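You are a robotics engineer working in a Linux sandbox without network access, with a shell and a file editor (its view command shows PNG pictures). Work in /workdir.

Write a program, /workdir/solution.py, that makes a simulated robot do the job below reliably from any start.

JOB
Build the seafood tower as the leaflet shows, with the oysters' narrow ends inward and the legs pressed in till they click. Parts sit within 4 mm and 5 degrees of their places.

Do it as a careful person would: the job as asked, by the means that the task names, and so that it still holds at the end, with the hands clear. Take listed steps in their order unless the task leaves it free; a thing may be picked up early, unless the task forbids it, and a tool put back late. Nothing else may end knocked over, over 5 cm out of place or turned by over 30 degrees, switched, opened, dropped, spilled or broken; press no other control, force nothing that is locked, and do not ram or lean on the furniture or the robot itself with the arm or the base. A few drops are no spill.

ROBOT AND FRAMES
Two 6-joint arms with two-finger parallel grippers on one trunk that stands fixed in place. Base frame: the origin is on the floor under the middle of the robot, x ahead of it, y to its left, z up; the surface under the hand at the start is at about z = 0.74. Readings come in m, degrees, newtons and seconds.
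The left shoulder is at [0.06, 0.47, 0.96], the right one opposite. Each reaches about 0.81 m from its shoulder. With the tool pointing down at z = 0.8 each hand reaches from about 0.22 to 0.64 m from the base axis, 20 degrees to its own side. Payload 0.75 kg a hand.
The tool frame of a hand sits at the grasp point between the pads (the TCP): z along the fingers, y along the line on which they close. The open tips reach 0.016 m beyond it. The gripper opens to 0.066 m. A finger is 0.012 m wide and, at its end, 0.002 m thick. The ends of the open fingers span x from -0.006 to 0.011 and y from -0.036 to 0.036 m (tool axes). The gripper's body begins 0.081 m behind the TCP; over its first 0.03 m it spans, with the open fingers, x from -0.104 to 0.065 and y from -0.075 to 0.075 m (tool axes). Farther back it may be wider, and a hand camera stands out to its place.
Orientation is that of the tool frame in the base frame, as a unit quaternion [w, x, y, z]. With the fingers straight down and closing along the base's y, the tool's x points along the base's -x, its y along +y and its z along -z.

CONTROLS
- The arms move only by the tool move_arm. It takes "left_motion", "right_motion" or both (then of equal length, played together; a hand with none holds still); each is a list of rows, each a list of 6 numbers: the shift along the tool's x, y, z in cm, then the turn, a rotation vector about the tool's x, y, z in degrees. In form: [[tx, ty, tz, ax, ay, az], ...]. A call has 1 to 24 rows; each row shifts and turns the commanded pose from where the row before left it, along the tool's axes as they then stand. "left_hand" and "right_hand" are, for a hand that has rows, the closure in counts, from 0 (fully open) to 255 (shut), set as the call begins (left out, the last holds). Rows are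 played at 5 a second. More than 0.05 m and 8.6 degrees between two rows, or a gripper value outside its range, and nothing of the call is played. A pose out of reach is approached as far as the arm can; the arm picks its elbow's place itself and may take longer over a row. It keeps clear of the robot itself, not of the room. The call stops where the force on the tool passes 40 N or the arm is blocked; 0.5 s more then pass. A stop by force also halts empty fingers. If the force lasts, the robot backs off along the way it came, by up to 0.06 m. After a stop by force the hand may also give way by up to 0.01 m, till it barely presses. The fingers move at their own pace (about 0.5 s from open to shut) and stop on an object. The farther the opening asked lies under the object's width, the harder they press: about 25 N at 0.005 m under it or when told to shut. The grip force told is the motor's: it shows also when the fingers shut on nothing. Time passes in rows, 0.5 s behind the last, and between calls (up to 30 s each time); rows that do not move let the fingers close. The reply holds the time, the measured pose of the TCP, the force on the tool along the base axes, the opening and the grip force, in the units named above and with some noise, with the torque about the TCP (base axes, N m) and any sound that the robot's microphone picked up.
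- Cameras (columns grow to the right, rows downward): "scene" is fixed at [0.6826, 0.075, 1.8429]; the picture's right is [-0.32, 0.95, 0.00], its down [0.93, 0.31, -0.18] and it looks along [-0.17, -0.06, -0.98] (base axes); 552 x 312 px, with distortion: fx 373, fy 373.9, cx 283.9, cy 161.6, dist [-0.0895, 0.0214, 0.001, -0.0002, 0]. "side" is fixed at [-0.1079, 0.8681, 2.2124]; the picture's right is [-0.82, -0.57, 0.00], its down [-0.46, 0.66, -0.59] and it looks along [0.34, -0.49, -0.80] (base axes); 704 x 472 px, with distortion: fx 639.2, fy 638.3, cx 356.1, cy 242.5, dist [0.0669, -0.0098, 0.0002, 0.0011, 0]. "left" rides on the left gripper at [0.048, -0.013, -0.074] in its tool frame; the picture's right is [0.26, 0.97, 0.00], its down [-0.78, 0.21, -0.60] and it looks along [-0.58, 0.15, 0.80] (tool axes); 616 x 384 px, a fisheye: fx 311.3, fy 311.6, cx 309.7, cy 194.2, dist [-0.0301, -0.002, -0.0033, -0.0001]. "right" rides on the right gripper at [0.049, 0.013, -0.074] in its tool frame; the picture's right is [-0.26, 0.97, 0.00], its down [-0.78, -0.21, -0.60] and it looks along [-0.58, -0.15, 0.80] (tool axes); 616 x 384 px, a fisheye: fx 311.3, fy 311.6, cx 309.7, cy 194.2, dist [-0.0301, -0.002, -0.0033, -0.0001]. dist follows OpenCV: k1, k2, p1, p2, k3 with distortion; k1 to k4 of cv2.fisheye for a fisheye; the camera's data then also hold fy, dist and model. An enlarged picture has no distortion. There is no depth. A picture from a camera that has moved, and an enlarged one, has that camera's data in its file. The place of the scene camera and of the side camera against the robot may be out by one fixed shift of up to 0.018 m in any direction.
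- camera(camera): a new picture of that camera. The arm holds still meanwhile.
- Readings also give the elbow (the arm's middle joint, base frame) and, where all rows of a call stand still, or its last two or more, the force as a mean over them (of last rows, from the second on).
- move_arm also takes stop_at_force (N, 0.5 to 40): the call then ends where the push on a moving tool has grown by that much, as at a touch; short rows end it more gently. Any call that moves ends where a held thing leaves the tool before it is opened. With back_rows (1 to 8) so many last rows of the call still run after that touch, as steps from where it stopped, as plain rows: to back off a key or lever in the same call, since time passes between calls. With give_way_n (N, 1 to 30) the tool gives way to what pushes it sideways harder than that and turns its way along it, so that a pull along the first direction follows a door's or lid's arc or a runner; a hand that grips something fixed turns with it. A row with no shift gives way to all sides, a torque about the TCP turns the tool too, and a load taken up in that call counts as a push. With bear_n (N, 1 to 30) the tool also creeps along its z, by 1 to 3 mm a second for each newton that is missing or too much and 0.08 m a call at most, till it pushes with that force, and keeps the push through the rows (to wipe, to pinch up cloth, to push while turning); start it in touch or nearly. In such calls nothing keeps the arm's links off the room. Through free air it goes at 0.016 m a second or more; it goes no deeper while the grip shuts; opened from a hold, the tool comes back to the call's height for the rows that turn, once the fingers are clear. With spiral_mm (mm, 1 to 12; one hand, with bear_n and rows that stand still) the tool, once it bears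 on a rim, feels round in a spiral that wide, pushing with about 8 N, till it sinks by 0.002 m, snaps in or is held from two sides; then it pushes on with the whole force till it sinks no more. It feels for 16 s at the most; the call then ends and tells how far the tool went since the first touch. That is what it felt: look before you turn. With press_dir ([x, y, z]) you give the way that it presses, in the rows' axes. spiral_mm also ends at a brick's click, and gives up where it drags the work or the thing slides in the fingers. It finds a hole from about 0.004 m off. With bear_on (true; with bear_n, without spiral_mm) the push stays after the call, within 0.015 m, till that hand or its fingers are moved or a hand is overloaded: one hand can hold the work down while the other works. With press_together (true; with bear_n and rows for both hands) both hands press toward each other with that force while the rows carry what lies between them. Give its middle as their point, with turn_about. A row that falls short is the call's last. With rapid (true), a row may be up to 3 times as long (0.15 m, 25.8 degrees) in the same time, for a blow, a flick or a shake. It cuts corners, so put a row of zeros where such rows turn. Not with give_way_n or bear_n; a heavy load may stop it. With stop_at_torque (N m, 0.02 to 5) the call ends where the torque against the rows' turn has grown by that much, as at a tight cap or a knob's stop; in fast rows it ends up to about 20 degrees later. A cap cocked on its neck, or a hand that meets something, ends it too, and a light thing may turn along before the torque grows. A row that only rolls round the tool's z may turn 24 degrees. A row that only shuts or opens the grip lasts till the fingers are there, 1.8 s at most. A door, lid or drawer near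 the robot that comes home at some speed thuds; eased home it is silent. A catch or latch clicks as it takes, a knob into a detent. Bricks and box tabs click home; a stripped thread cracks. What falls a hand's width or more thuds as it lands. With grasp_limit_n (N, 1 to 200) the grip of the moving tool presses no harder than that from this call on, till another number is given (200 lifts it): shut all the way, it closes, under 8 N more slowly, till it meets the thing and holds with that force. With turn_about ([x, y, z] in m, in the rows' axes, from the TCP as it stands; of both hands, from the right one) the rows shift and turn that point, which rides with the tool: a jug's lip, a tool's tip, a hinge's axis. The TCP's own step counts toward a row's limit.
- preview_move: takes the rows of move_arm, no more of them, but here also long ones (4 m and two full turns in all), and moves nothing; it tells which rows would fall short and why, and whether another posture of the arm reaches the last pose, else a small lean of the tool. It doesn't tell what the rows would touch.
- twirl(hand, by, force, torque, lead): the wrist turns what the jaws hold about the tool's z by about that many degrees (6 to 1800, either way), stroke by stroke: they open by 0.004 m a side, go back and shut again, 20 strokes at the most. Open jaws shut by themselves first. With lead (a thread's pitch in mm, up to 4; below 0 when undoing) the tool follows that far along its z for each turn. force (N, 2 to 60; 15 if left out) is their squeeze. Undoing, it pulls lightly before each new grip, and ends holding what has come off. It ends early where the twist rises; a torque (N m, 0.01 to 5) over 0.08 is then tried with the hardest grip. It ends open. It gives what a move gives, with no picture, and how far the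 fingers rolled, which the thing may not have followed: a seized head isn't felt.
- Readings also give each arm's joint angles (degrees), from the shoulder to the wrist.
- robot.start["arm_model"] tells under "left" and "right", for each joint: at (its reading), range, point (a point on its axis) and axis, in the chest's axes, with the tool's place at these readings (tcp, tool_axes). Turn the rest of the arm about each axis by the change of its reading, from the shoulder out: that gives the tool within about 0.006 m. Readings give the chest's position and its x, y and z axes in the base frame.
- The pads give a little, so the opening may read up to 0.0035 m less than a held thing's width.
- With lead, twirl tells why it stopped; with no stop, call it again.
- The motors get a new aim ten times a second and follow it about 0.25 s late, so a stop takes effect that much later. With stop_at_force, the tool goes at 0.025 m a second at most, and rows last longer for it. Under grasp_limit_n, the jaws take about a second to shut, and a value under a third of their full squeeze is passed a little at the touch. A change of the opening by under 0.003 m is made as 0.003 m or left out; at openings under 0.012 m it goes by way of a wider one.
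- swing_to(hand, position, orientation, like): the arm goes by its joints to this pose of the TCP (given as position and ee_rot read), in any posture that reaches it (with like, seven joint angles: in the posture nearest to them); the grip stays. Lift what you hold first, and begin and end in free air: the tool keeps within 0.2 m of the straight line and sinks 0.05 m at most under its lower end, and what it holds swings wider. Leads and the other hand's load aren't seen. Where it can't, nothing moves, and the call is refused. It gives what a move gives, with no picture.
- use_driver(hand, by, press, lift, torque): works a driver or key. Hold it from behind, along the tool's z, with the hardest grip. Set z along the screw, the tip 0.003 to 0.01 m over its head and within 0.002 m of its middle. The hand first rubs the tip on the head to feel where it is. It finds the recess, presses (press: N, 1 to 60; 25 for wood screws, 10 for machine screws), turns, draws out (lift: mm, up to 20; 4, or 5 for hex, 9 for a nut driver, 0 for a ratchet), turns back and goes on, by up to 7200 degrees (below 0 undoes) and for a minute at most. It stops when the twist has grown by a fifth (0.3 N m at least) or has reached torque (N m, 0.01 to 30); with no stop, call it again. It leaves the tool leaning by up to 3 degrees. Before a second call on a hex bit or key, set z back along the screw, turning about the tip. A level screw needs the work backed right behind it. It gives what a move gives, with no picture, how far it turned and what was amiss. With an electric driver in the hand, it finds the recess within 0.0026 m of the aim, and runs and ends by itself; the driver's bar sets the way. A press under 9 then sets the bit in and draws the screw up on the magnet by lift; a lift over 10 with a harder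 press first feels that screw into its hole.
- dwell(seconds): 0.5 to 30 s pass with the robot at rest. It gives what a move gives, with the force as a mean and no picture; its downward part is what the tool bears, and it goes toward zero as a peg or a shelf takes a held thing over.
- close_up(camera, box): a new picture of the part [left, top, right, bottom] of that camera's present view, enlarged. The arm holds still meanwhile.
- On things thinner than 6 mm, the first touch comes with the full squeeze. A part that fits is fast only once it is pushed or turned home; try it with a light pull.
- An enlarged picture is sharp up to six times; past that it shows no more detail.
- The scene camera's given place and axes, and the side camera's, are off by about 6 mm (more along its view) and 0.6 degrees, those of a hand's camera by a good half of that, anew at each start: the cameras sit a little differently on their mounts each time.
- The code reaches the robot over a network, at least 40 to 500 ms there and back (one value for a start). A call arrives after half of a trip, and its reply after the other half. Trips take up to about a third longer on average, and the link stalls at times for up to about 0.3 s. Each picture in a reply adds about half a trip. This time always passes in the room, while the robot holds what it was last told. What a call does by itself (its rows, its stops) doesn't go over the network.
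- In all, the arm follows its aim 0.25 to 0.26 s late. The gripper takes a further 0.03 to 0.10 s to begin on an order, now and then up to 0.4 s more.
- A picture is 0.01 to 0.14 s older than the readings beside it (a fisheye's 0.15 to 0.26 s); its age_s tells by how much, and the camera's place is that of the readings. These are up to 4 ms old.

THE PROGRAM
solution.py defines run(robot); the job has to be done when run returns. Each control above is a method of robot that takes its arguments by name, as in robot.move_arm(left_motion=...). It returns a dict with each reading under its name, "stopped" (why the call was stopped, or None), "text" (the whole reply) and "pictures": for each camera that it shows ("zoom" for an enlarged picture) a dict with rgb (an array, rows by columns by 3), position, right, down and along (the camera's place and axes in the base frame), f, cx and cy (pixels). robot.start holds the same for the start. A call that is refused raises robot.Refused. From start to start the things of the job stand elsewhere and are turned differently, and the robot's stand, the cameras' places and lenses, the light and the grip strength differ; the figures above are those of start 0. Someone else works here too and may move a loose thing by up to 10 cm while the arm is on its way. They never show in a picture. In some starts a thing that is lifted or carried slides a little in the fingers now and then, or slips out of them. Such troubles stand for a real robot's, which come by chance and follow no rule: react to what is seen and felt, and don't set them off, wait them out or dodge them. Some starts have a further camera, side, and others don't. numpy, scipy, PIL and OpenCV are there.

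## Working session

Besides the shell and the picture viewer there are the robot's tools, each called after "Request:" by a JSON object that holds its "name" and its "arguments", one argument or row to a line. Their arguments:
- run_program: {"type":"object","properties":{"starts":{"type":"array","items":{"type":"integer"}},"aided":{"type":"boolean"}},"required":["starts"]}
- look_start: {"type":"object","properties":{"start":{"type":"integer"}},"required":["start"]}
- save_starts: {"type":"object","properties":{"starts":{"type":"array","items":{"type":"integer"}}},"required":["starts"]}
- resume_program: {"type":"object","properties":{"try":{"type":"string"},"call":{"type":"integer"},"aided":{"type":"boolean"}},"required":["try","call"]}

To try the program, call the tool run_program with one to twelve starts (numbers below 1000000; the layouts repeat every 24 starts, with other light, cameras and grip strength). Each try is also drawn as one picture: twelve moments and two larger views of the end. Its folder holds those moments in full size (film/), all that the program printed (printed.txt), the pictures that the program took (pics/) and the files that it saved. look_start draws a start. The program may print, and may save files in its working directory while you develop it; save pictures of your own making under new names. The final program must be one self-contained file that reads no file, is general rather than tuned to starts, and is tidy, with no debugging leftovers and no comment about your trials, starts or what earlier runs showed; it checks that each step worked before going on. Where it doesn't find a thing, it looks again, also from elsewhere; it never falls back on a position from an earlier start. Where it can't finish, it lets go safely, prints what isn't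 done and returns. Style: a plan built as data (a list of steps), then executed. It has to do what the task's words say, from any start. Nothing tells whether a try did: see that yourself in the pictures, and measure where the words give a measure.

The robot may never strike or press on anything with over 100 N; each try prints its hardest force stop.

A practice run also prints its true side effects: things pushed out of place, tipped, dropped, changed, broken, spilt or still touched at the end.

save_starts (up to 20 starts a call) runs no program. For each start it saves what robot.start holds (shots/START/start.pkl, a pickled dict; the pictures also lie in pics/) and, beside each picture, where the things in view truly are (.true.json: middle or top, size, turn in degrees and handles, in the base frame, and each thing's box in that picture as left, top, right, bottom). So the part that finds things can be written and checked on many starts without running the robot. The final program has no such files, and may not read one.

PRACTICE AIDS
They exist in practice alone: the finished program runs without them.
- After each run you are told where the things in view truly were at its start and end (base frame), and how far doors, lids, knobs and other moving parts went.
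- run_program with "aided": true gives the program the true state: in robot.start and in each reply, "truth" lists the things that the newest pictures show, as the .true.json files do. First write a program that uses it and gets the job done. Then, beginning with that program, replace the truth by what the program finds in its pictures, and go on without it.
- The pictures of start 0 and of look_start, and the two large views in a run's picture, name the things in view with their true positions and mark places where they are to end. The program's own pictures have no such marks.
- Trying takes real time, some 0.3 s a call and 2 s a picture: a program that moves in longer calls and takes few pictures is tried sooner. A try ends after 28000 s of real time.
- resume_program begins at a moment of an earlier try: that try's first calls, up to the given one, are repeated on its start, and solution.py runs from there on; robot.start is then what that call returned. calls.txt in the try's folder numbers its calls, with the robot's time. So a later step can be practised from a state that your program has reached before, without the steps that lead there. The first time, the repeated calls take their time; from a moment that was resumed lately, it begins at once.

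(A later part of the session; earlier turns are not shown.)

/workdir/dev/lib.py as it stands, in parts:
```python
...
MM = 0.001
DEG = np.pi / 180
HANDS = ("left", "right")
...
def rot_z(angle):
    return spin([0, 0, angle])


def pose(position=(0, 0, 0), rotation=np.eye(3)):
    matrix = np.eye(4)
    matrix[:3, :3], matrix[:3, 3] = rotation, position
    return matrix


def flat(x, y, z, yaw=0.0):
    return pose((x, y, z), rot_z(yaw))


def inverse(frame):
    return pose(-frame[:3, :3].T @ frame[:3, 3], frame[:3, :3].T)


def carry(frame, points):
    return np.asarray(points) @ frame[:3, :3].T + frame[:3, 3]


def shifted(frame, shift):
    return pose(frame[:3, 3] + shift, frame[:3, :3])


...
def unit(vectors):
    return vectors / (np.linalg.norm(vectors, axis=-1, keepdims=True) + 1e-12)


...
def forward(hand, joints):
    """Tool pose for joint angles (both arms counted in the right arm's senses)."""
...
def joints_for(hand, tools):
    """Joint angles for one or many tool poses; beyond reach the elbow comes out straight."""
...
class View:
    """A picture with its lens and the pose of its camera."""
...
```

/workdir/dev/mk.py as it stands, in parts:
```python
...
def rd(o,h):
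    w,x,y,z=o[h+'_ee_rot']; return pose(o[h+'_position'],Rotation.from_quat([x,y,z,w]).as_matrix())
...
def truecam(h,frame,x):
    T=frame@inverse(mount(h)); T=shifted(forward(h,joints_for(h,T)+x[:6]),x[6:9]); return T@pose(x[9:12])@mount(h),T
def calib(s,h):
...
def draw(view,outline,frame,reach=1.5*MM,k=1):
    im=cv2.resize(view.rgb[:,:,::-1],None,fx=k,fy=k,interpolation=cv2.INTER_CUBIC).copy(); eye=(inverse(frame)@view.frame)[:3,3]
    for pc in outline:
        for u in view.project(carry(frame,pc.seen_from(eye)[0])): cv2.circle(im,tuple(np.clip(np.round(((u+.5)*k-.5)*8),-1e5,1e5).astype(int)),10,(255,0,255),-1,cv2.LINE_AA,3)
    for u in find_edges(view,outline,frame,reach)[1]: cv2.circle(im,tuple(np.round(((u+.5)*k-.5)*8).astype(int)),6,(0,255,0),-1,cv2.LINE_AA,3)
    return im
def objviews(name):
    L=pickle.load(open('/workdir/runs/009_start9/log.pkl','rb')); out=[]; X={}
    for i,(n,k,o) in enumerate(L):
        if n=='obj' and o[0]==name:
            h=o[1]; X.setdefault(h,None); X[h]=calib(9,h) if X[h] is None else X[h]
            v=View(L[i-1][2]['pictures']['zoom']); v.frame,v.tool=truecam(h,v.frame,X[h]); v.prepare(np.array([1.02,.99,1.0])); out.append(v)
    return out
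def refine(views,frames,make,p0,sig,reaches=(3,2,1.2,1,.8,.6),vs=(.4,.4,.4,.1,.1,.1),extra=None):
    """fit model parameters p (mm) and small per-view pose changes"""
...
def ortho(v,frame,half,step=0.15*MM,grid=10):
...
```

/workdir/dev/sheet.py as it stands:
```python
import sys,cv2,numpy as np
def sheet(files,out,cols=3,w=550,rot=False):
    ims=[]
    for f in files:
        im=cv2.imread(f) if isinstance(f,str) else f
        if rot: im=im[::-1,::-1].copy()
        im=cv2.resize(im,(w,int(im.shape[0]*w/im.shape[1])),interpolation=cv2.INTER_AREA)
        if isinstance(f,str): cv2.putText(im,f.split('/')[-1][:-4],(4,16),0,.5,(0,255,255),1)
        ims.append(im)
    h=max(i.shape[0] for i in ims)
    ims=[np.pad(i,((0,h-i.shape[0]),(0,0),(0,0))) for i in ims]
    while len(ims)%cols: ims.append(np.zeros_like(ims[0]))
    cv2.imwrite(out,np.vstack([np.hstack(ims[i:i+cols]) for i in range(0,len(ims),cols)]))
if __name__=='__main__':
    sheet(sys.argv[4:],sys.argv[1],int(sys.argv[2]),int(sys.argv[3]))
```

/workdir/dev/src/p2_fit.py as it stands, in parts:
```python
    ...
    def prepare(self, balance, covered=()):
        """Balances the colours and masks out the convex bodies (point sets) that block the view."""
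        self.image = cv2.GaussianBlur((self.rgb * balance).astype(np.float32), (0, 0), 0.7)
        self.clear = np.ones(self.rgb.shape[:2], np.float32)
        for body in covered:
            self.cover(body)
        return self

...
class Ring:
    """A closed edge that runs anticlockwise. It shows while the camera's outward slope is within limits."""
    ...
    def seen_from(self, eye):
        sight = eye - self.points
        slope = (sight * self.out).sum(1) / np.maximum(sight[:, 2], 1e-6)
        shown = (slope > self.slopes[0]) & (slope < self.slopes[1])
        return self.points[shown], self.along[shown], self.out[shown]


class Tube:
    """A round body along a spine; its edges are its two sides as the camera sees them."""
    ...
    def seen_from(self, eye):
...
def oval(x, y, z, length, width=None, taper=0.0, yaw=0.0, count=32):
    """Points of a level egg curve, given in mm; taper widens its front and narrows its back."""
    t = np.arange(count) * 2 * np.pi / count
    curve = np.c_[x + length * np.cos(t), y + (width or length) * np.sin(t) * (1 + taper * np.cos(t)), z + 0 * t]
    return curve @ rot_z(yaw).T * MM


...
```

View /workdir/viz/a.png

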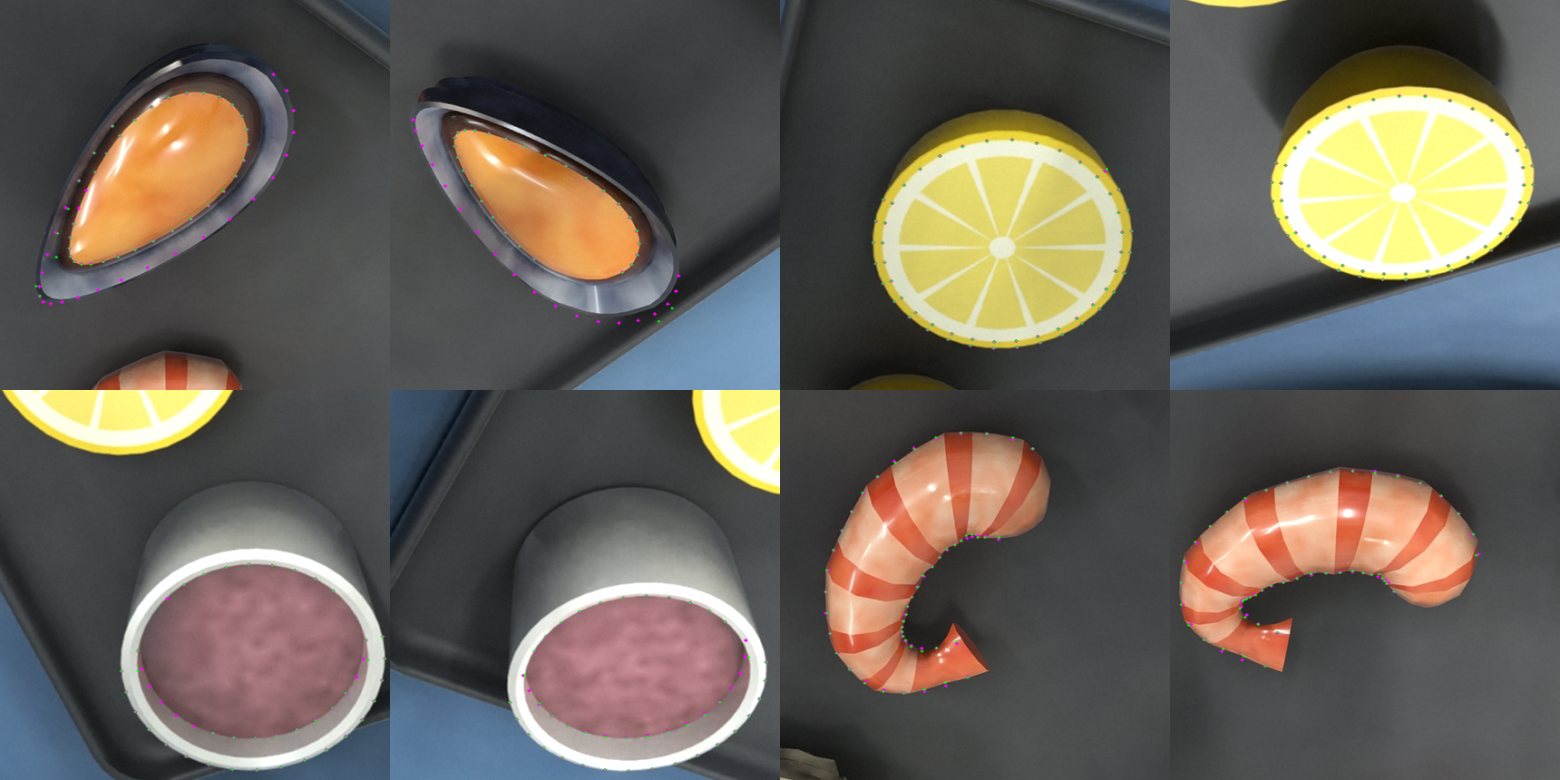

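```bash
cd /workdir/dev; cat > m_look.py <<'E'
from mk import *
ims=[]
V=objviews('dish'); print(len(V)); ims+=[ortho(V[3],flat(0.46,-0.353,0.765,-4*DEG),.12,step=.3*MM),V[2].rgb[:,:,::-1].copy()]
V=objviews('leg'); print(len(V)); ims+=[V[i].rgb[:,:,::-1].copy() for i in (0,2)]
sheet(ims,'/workdir/viz/a.png',2,750)
E
python m_look.py
```

```text
7
8
```

View /workdir/viz/a.png

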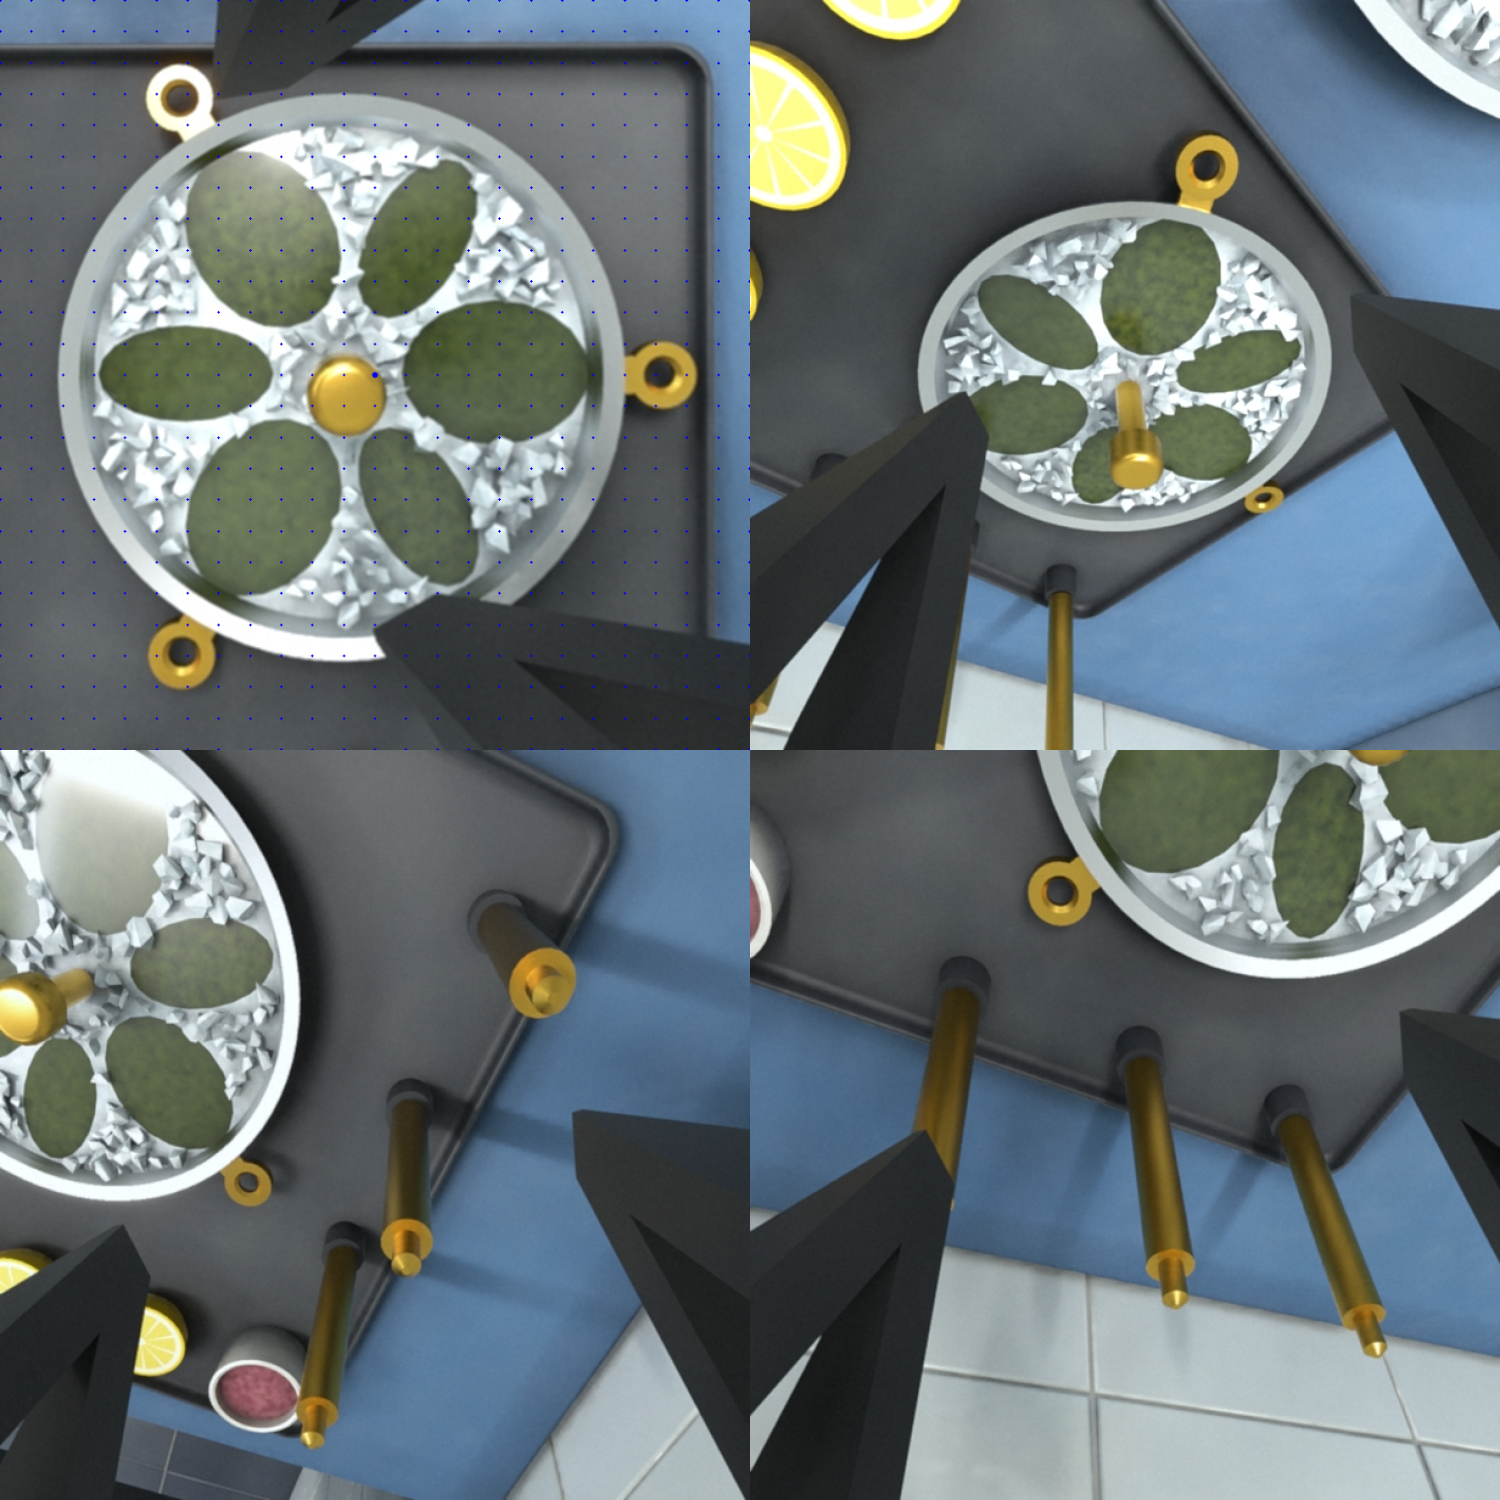

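```bash
cd /workdir/dev; cat > m_dish.py <<'E'
from mk import *
ims=[]
V=objviews('dish'); F=[flat(0.46,-0.353,0.744,-4*DEG)@flat(-.0105,0,0)]*len(V)
T3=[0,120*DEG,240*DEG]
def mk(p):
    x,y,a,zb,r1,a1,b1,r2,a2,b2,zr,rr,re,ze,ro,ri,zk,rk,zk2=p; G=flat(x*MM,y*MM,0,a*DEG/3)
    o=[Ring('bed',carry(G,oval(r1,0,zb,a1,b1,yaw=t,count=24))) for t in T3]+[Ring('bed',carry(G,oval(r2,0,zb,a2,b2,yaw=t+np.pi,count=24))) for t in T3]
    o+=[Ring('steel',carry(G,oval(0,0,zr,rr,count=60)),(-9,.5))]
    o+=[Ring('brass',carry(G,oval(re,0,ze,ro,yaw=t,count=16)),(-9,.1)) for t in T3]
    o+=[Ring('brass',carry(G,oval(0,0,zk,rk,count=16)),(-9,-.1)),Tube('brass',carry(G,np.c_[np.zeros((5,2)),np.linspace(54,62,5)]*MM),zk2*MM)]
    return o
p,fr=refine(V,F,mk,[0,0,0,12,50,29,22.5,50,27,15,22,90,103,20,10.5,4,65,9,9],[2,2,2,6,2,2,2,2,2,2,6,2,2,6,1,1,2,1,1],reaches=(6,4,3,2,1.5,1.2,1,.7)); print('dish',p)
for i in (2,4): ims.append(draw(V[i],mk(p),fr[i]))
V=objviews('leg')
# triangulate pins by hand-picked pixels
from lib import *
E
sed -i '/^# triangulate/,$d' m_dish.py; cat >> m_dish.py <<'E'
def tri(obs):
    A=np.zeros((3,3));b=np.zeros(3)
    for v,u in obs:
        d=unit(v.frame[:3,:3]@np.r_[(np.array(u)*616/750-v.centre)/v.focal,1]); M=np.eye(3)-np.outer(d,d); A+=M; b+=M@v.frame[:3,3]
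    return np.linalg.solve(A,b)
for a,b in [((407,516),(425,550)),((407,489),(420,513)),((410,355),(388,305)),((313,692),(625,603))]: print(tri([(V[0],a),(V[2],b)])*1000)
sheet(ims,'/workdir/viz/a.png',2,700)
E
time python m_dish.py
```

```text
points 1362 rms 0.13114781989910532
dish [  0.29  -0.79   0.9   11.35  51.26  30.68  23.73  51.3   28.74  15.74  21.64  90.65 103.56  19.47  10.72   4.    63.84  10.12  10.26]
[ 445.42 -495.91  884.35]
[ 445.71 -495.84  869.5 ]
[ 446.61 -496.97  748.9 ]
[ 452.59 -460.    948.29]
real	0m15.890s
user	0m19.015s
sys	0m0.267s
```

```bash
cd /workdir/dev; cat > m_plat.py <<'E'
from mk import *
ims=[]
V=objviews('leg'); F=[flat(0.4457,-0.4959,0.744)]*len(V)
def mk(p):
    x,y,zs,r,rp,zh,rh=p
    sp=lambda a,b,n:np.c_[np.full(n,x),np.full(n,y),np.linspace(a,b,n)]*MM
    return [Tube('brass',sp(30,120,14),r*MM),Ring('brass',oval(x,y,zs,r,count=16),(-9,-.1)),Tube('brass',sp(131,137,4),rp*MM)]
p,fr=refine(V,F,mk,[0,0,125.5,6,3,12,9],2,reaches=(3,2,1.5,1.2,1,.7)); print('leg',p)
for i in (1,4,6): ims.append(draw(V[i],mk(p),fr[i]))
D=pickle.load(open('cal0.pkl','rb')); print(D[9][0].keys())
L=pickle.load(open('/workdir/runs/006_start9/log.pkl','rb'))
X={h:calib(9,h) for h in HANDS}; V=[]
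for n,k,o in L:
    if n=='camera' and k['camera'] in HANDS:
        h=k['camera']; v=View(o['pictures'][h]); v.frame,v.tool=truecam(h,v.frame,X[h]); v.prepare(np.array([1.02,.99,1.0])); V.append(v)
V=V[::3]; F=[flat(.398,-.05,.74,0)]*len(V); print(len(V))
T3=[0,120*DEG,240*DEG]
def mk(p):
    zb,r1,a1,b1,r2,a2,a3,zr,rr,rs,zs,ro,ri,rin=p
    o=[Ring('bed',oval(r1,0,zb,a1,b1,yaw=t*DEG,count=24)) for t in range(30,360,60)]+[Ring('bed',oval(r2,0,zb,a2,yaw=t+np.pi,count=20)) for t in T3]+[Ring('bed',oval(0,0,zb,a3,count=24))]
    o+=[Ring('steel',oval(0,0,zr,150,count=90),(-9,.3))]
    o+=[Ring('brass',oval(rs,0,zs,ro,yaw=t,count=16),(-9,0)) for t in T3]
    o+=[Tube('brass',np.c_[np.full(4,rs),np.zeros(4),np.linspace(27,38,4)]@rot_z(t).T*MM,ri*MM) for t in T3]
    return o
p,fr=refine(V,F,mk,[22,95,38.2,24.4,112,22.2,27.8,32,150,103.5,40,10,10,0],2,reaches=(4,3,2,1.5,1.2,1,.7),vs=(1,1,1,.3,.3,.3)); print('platter',p)
print(np.mean([(inverse(a)@f)[:3,3]*1000 for a,f in zip(F,fr)],0))
sheet(ims,'/workdir/viz/a.png',3,500)
sheet([draw(V[i],mk(p),fr[i],k=2) for i in (3,12)],'/workdir/viz/b.png',1,1232)
E
time python m_plat.py
```

```text
points 177 rms 0.14674628457685016
leg [ -0.57   0.69 127.4    7.     3.64  12.     9.  ]
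dict_keys(['h', 'q', 'p', 'R', 'pc', 'Rcam', 'pt', 'Rt', 'n', 'cmd', 'Rc', 'tc', 'e', 'view', 'force', 'mom', 'arrive'])
18
points 4611 rms 0.16523460661646794
platter [ 21.49  94.91  38.29  24.41 111.91  22.48  27.89  31.84 150.   102.96  41.65   9.73   9.39  -0.  ]
[ 0.01 -0.35  0.02]
real	1m42.619s
user	1m48.359s
sys	0m0.442s
```

View /workdir/viz/a.png

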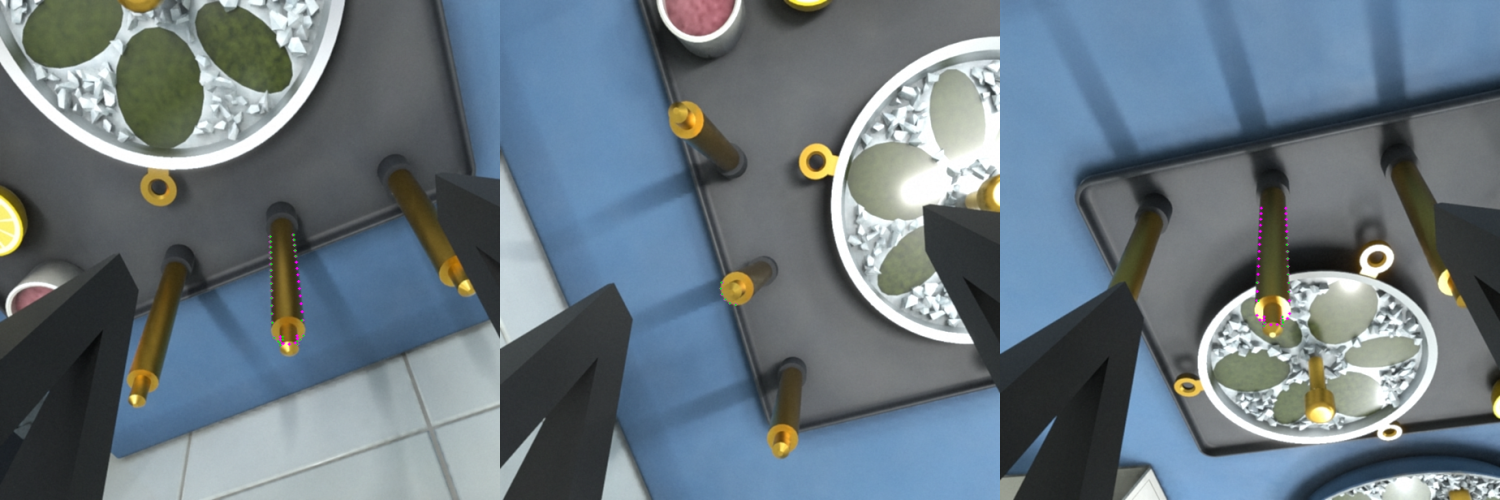

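View /workdir/viz/b.png

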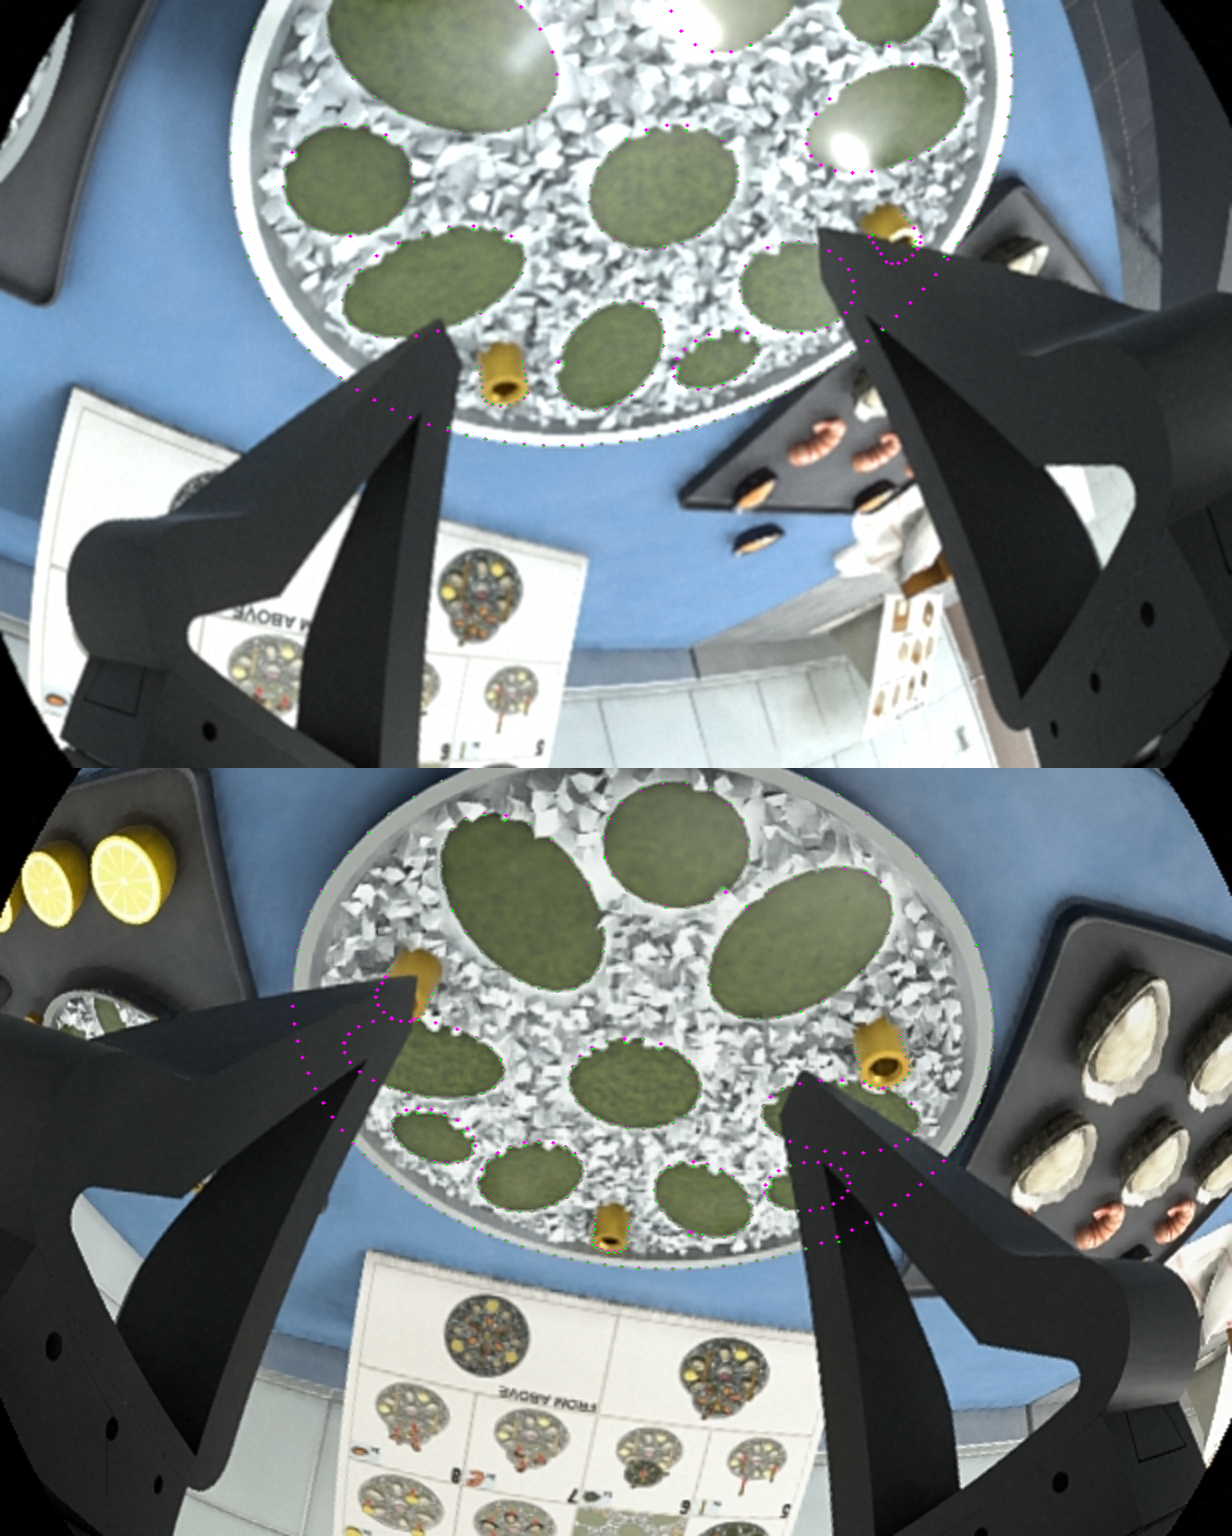

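```bash
cd /workdir/dev; cat > m_leaf.py <<'E'
from mk import *
im=cv2.imread('/workdir/runs/005_start0/pics/007_zoom.png')
# picture is seen normally (not mirrored): anticlockwise in the picture = anticlockwise from above
px=np.array([(317,425),(450,327),(409,165),(257,97),(140,218),(160,383),(289,270.5)],np.float32)
ang=np.arange(6)*60*DEG; r=np.array([103,112]*3)
P=np.r_[np.c_[r*np.cos(ang),r*np.sin(ang)],[[0,0]]].astype(np.float32)
H,_=cv2.findHomography(P,px); print(cv2.perspectiveTransform(P[None],H)[0]-px)
k=5.;n=620
line=np.arange(-n,n+1)/k; x,y=np.meshgrid(line,-line)
uv=cv2.perspectiveTransform(np.stack([x,y],-1).astype(np.float32),H)
o=cv2.remap(im,uv[...,0],uv[...,1],cv2.INTER_CUBIC); o=np.clip(o*2.0,0,255).astype(np.uint8)
def poly(p,c): cv2.polylines(o,[np.round(np.c_[n+p[:,0]*1000*k,n-p[:,1]*1000*k]*8).astype(np.int32)],True,c,1,cv2.LINE_AA,3)
from scipy.interpolate import CubicSpline
PR=np.array([(17.1,-5,7.5),(12.5,5.3,8.1),(1,9.3,7.8),(-12.7,7.7,6.8),(-20.7,0,5),(-14.6,-11.6,3.1)])
q=CubicSpline(np.arange(6),PR)(np.linspace(0,5,24)); T=Tube('prawn',np.c_[q[:,:2],0*q[:,0]]*MM,q[:,2]*MM)
pp=T.seen_from(np.array([0,0,10.]))[0]; pp=np.r_[pp[:24],pp[24:][::-1]]
for t in np.arange(3)*120*DEG:
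    poly(carry(flat(0,0,0,t)@flat(.051,0,0),pp),(255,255,0))
    poly(oval(51,0,0,30.5,23.5,yaw=t),(255,0,255)); poly(oval(51,0,0,28.5,15.6,yaw=t+np.pi),(255,0,255))
    poly(oval(51-.4,0,0,19.2,9.1,.35,yaw=t+np.pi),(255,255,0))
for t in range(30,360,60): poly(oval(95,0,0,37.5,21.8,.366,yaw=t*DEG),(255,255,0)); poly(oval(95,0,0,25.9,15.1,.356,yaw=t*DEG),(255,255,0))
poly(oval(0,0,0,90,count=90),(255,0,255))
cv2.imwrite('/workdir/viz/a.png',o)
E
python m_leaf.py
```

```text
[[ 0.28  0.23]
 [-0.45  0.01]
 [ 0.46 -0.22]
 [-0.05  0.34]
 [-0.14 -0.13]
 [ 0.12 -0.08]
 [-0.22 -0.15]]
```

View /workdir/viz/a.png

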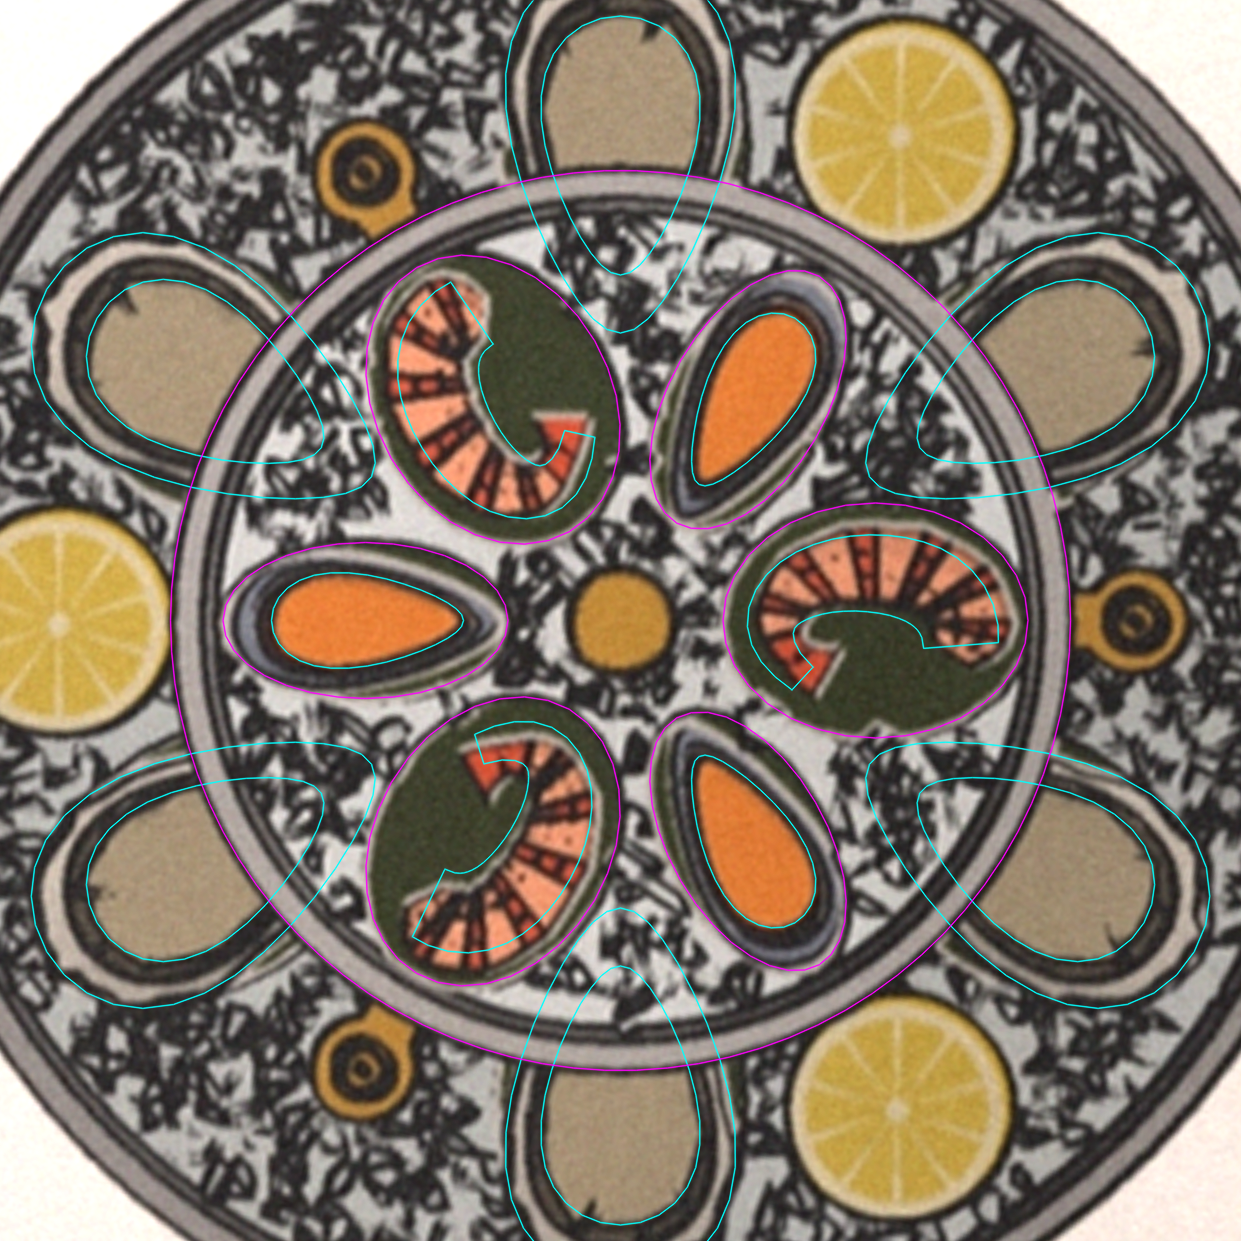

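```bash
cd /workdir/dev; cat > m_grip.py <<'E'
from mk import *
L=pickle.load(open('/workdir/runs/009_start9/log.pkl','rb')); X=calib(9,'right'); ims=[]
for i,(n,k,o) in enumerate(L):
    if n=='grip':
        o=L[i-1][2]; v=View(o['pictures']['zoom']); T=shifted(forward('right',joints_for('right',rd(o,'right'))+X[:6]),X[6:9])
        j=len(ims); R=T[:3,:3]
        ax=R[:,1] if abs(R[2,1])<.5 else R[:,0]
        print('across is', 'y' if abs(R[2,1])<.5 else 'x', (inverse(T)@v.frame)[:3,3])
        Fp=T@pose([0,0,-.09])@pose((0,0,0),np.c_[[0,0,1.],T[:3,:3].T@ax,np.cross([0,0,1.],T[:3,:3].T@ax)])
        im=ortho(v,Fp,.15,.4*MM,grid=30); ims.append(np.clip(255*(im/255.)**.5,0,255).astype(np.uint8)[60:-60])
sheet(ims,'/workdir/viz/a.png',2,751)
E
python m_grip.py
```

```text
Traceback (most recent call last):
  File "/workdir/dev/m_grip.py", line 5, in <module>
    o=L[i-1][2]; v=View(o['pictures']['zoom']); T=shifted(forward('right',joints_for('right',rd(o,'right'))+X[:6]),X[6:9])
                                                                                             ~~^^^^^^^^^^^
  File "/workdir/dev/mk.py", line 8, in rd
    w,x,y,z=o[h+'_ee_rot']; return pose(o[h+'_position'],Rotation.from_quat([x,y,z,w]).as_matrix())
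            ~^^^^^^^^^^^^^
KeyError: 'right_ee_rot'
```

```bash
cd /workdir/dev; sed -i "s/rd(o,'right')/rd(L[i-2][2],'right')/" m_grip.py; python m_grip.py; python - <<'E'
import pickle
L=pickle.load(open('/workdir/runs/009_start9/log.pkl','rb'))
seen=set()
for n,k,o in L:
    if n in('camera','move_arm','close_up') and n not in seen:
        seen.add(n); print(n,list(o.keys()),o['text'][:600]); print({c:[x for x in p] for c,p in o['pictures'].items()})
E
```

```text
across is x [-0.22  0.8   0.07]
across is y [-0.82 -0.29  0.02]
move_arm ['stopped', 'text', 't', 'left_position', 'left_ee_rot', 'left_force', 'left_moment', 'left_finger_gap', 'left_grip_force', 'left_joint angles', 'left_elbow', 'right_position', 'right_ee_rot', 'right_force', 'right_moment', 'right_finger_gap', 'right_grip_force', 'right_joint angles', 'right_elbow', "right joints allow a turn about the tool's z of", 'chest position', 'chest axes', 'truth', 'pictures'] t: 3.1
left_position: [0.2733, 0.0968, 1.0672]
left_ee_rot: [-0.004, 0.002, 1.0, 0.01]
left_force: [-0.8, 1.2, 0.0]
left_moment: [0.06, 0.02, -0.01]
left_finger_gap: 0.0659
left_grip_force: 0.1
left_joint angles: [60.3, 15.2, 0.0, 68.5, 0.0, 97.5, 60.0]
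left_elbow: [0.1271, 0.3519, 1.234]
right_position: [0.2465, -0.4004, 1.051]
right_ee_rot: [0.008, 0.0, 1.0, 0.007]
right_force: [1.0, 1.7, 2.6]
right_moment: [0.01, -0.06, -0.06]
right_finger_gap: 0.0659
right_grip_force: 0.0
right_joint angles: [20.0, -31.2, 0.0, 120.6, 0.5, 89.6, 20.0]
right_elbow: [-0.0379, -0.5061, 1.2471]
right joints all
{}
camera ['stopped', 'text', 'taken', 'truth', 'pictures'] taken
{'left': ['position', 'right', 'down', 'along', 'f', 'cx', 'cy', 'fy', 'dist', 'model', 'age_s', 'rgb']}
close_up ['stopped', 'text', '2.94 times; it has an f, cx and cy of its own', 'truth', 'pictures'] 2.94 times; it has an f, cx and cy of its own
{'zoom': ['position', 'right', 'down', 'along', 'f', 'cx', 'cy', 'age_s', 'rgb']}
```

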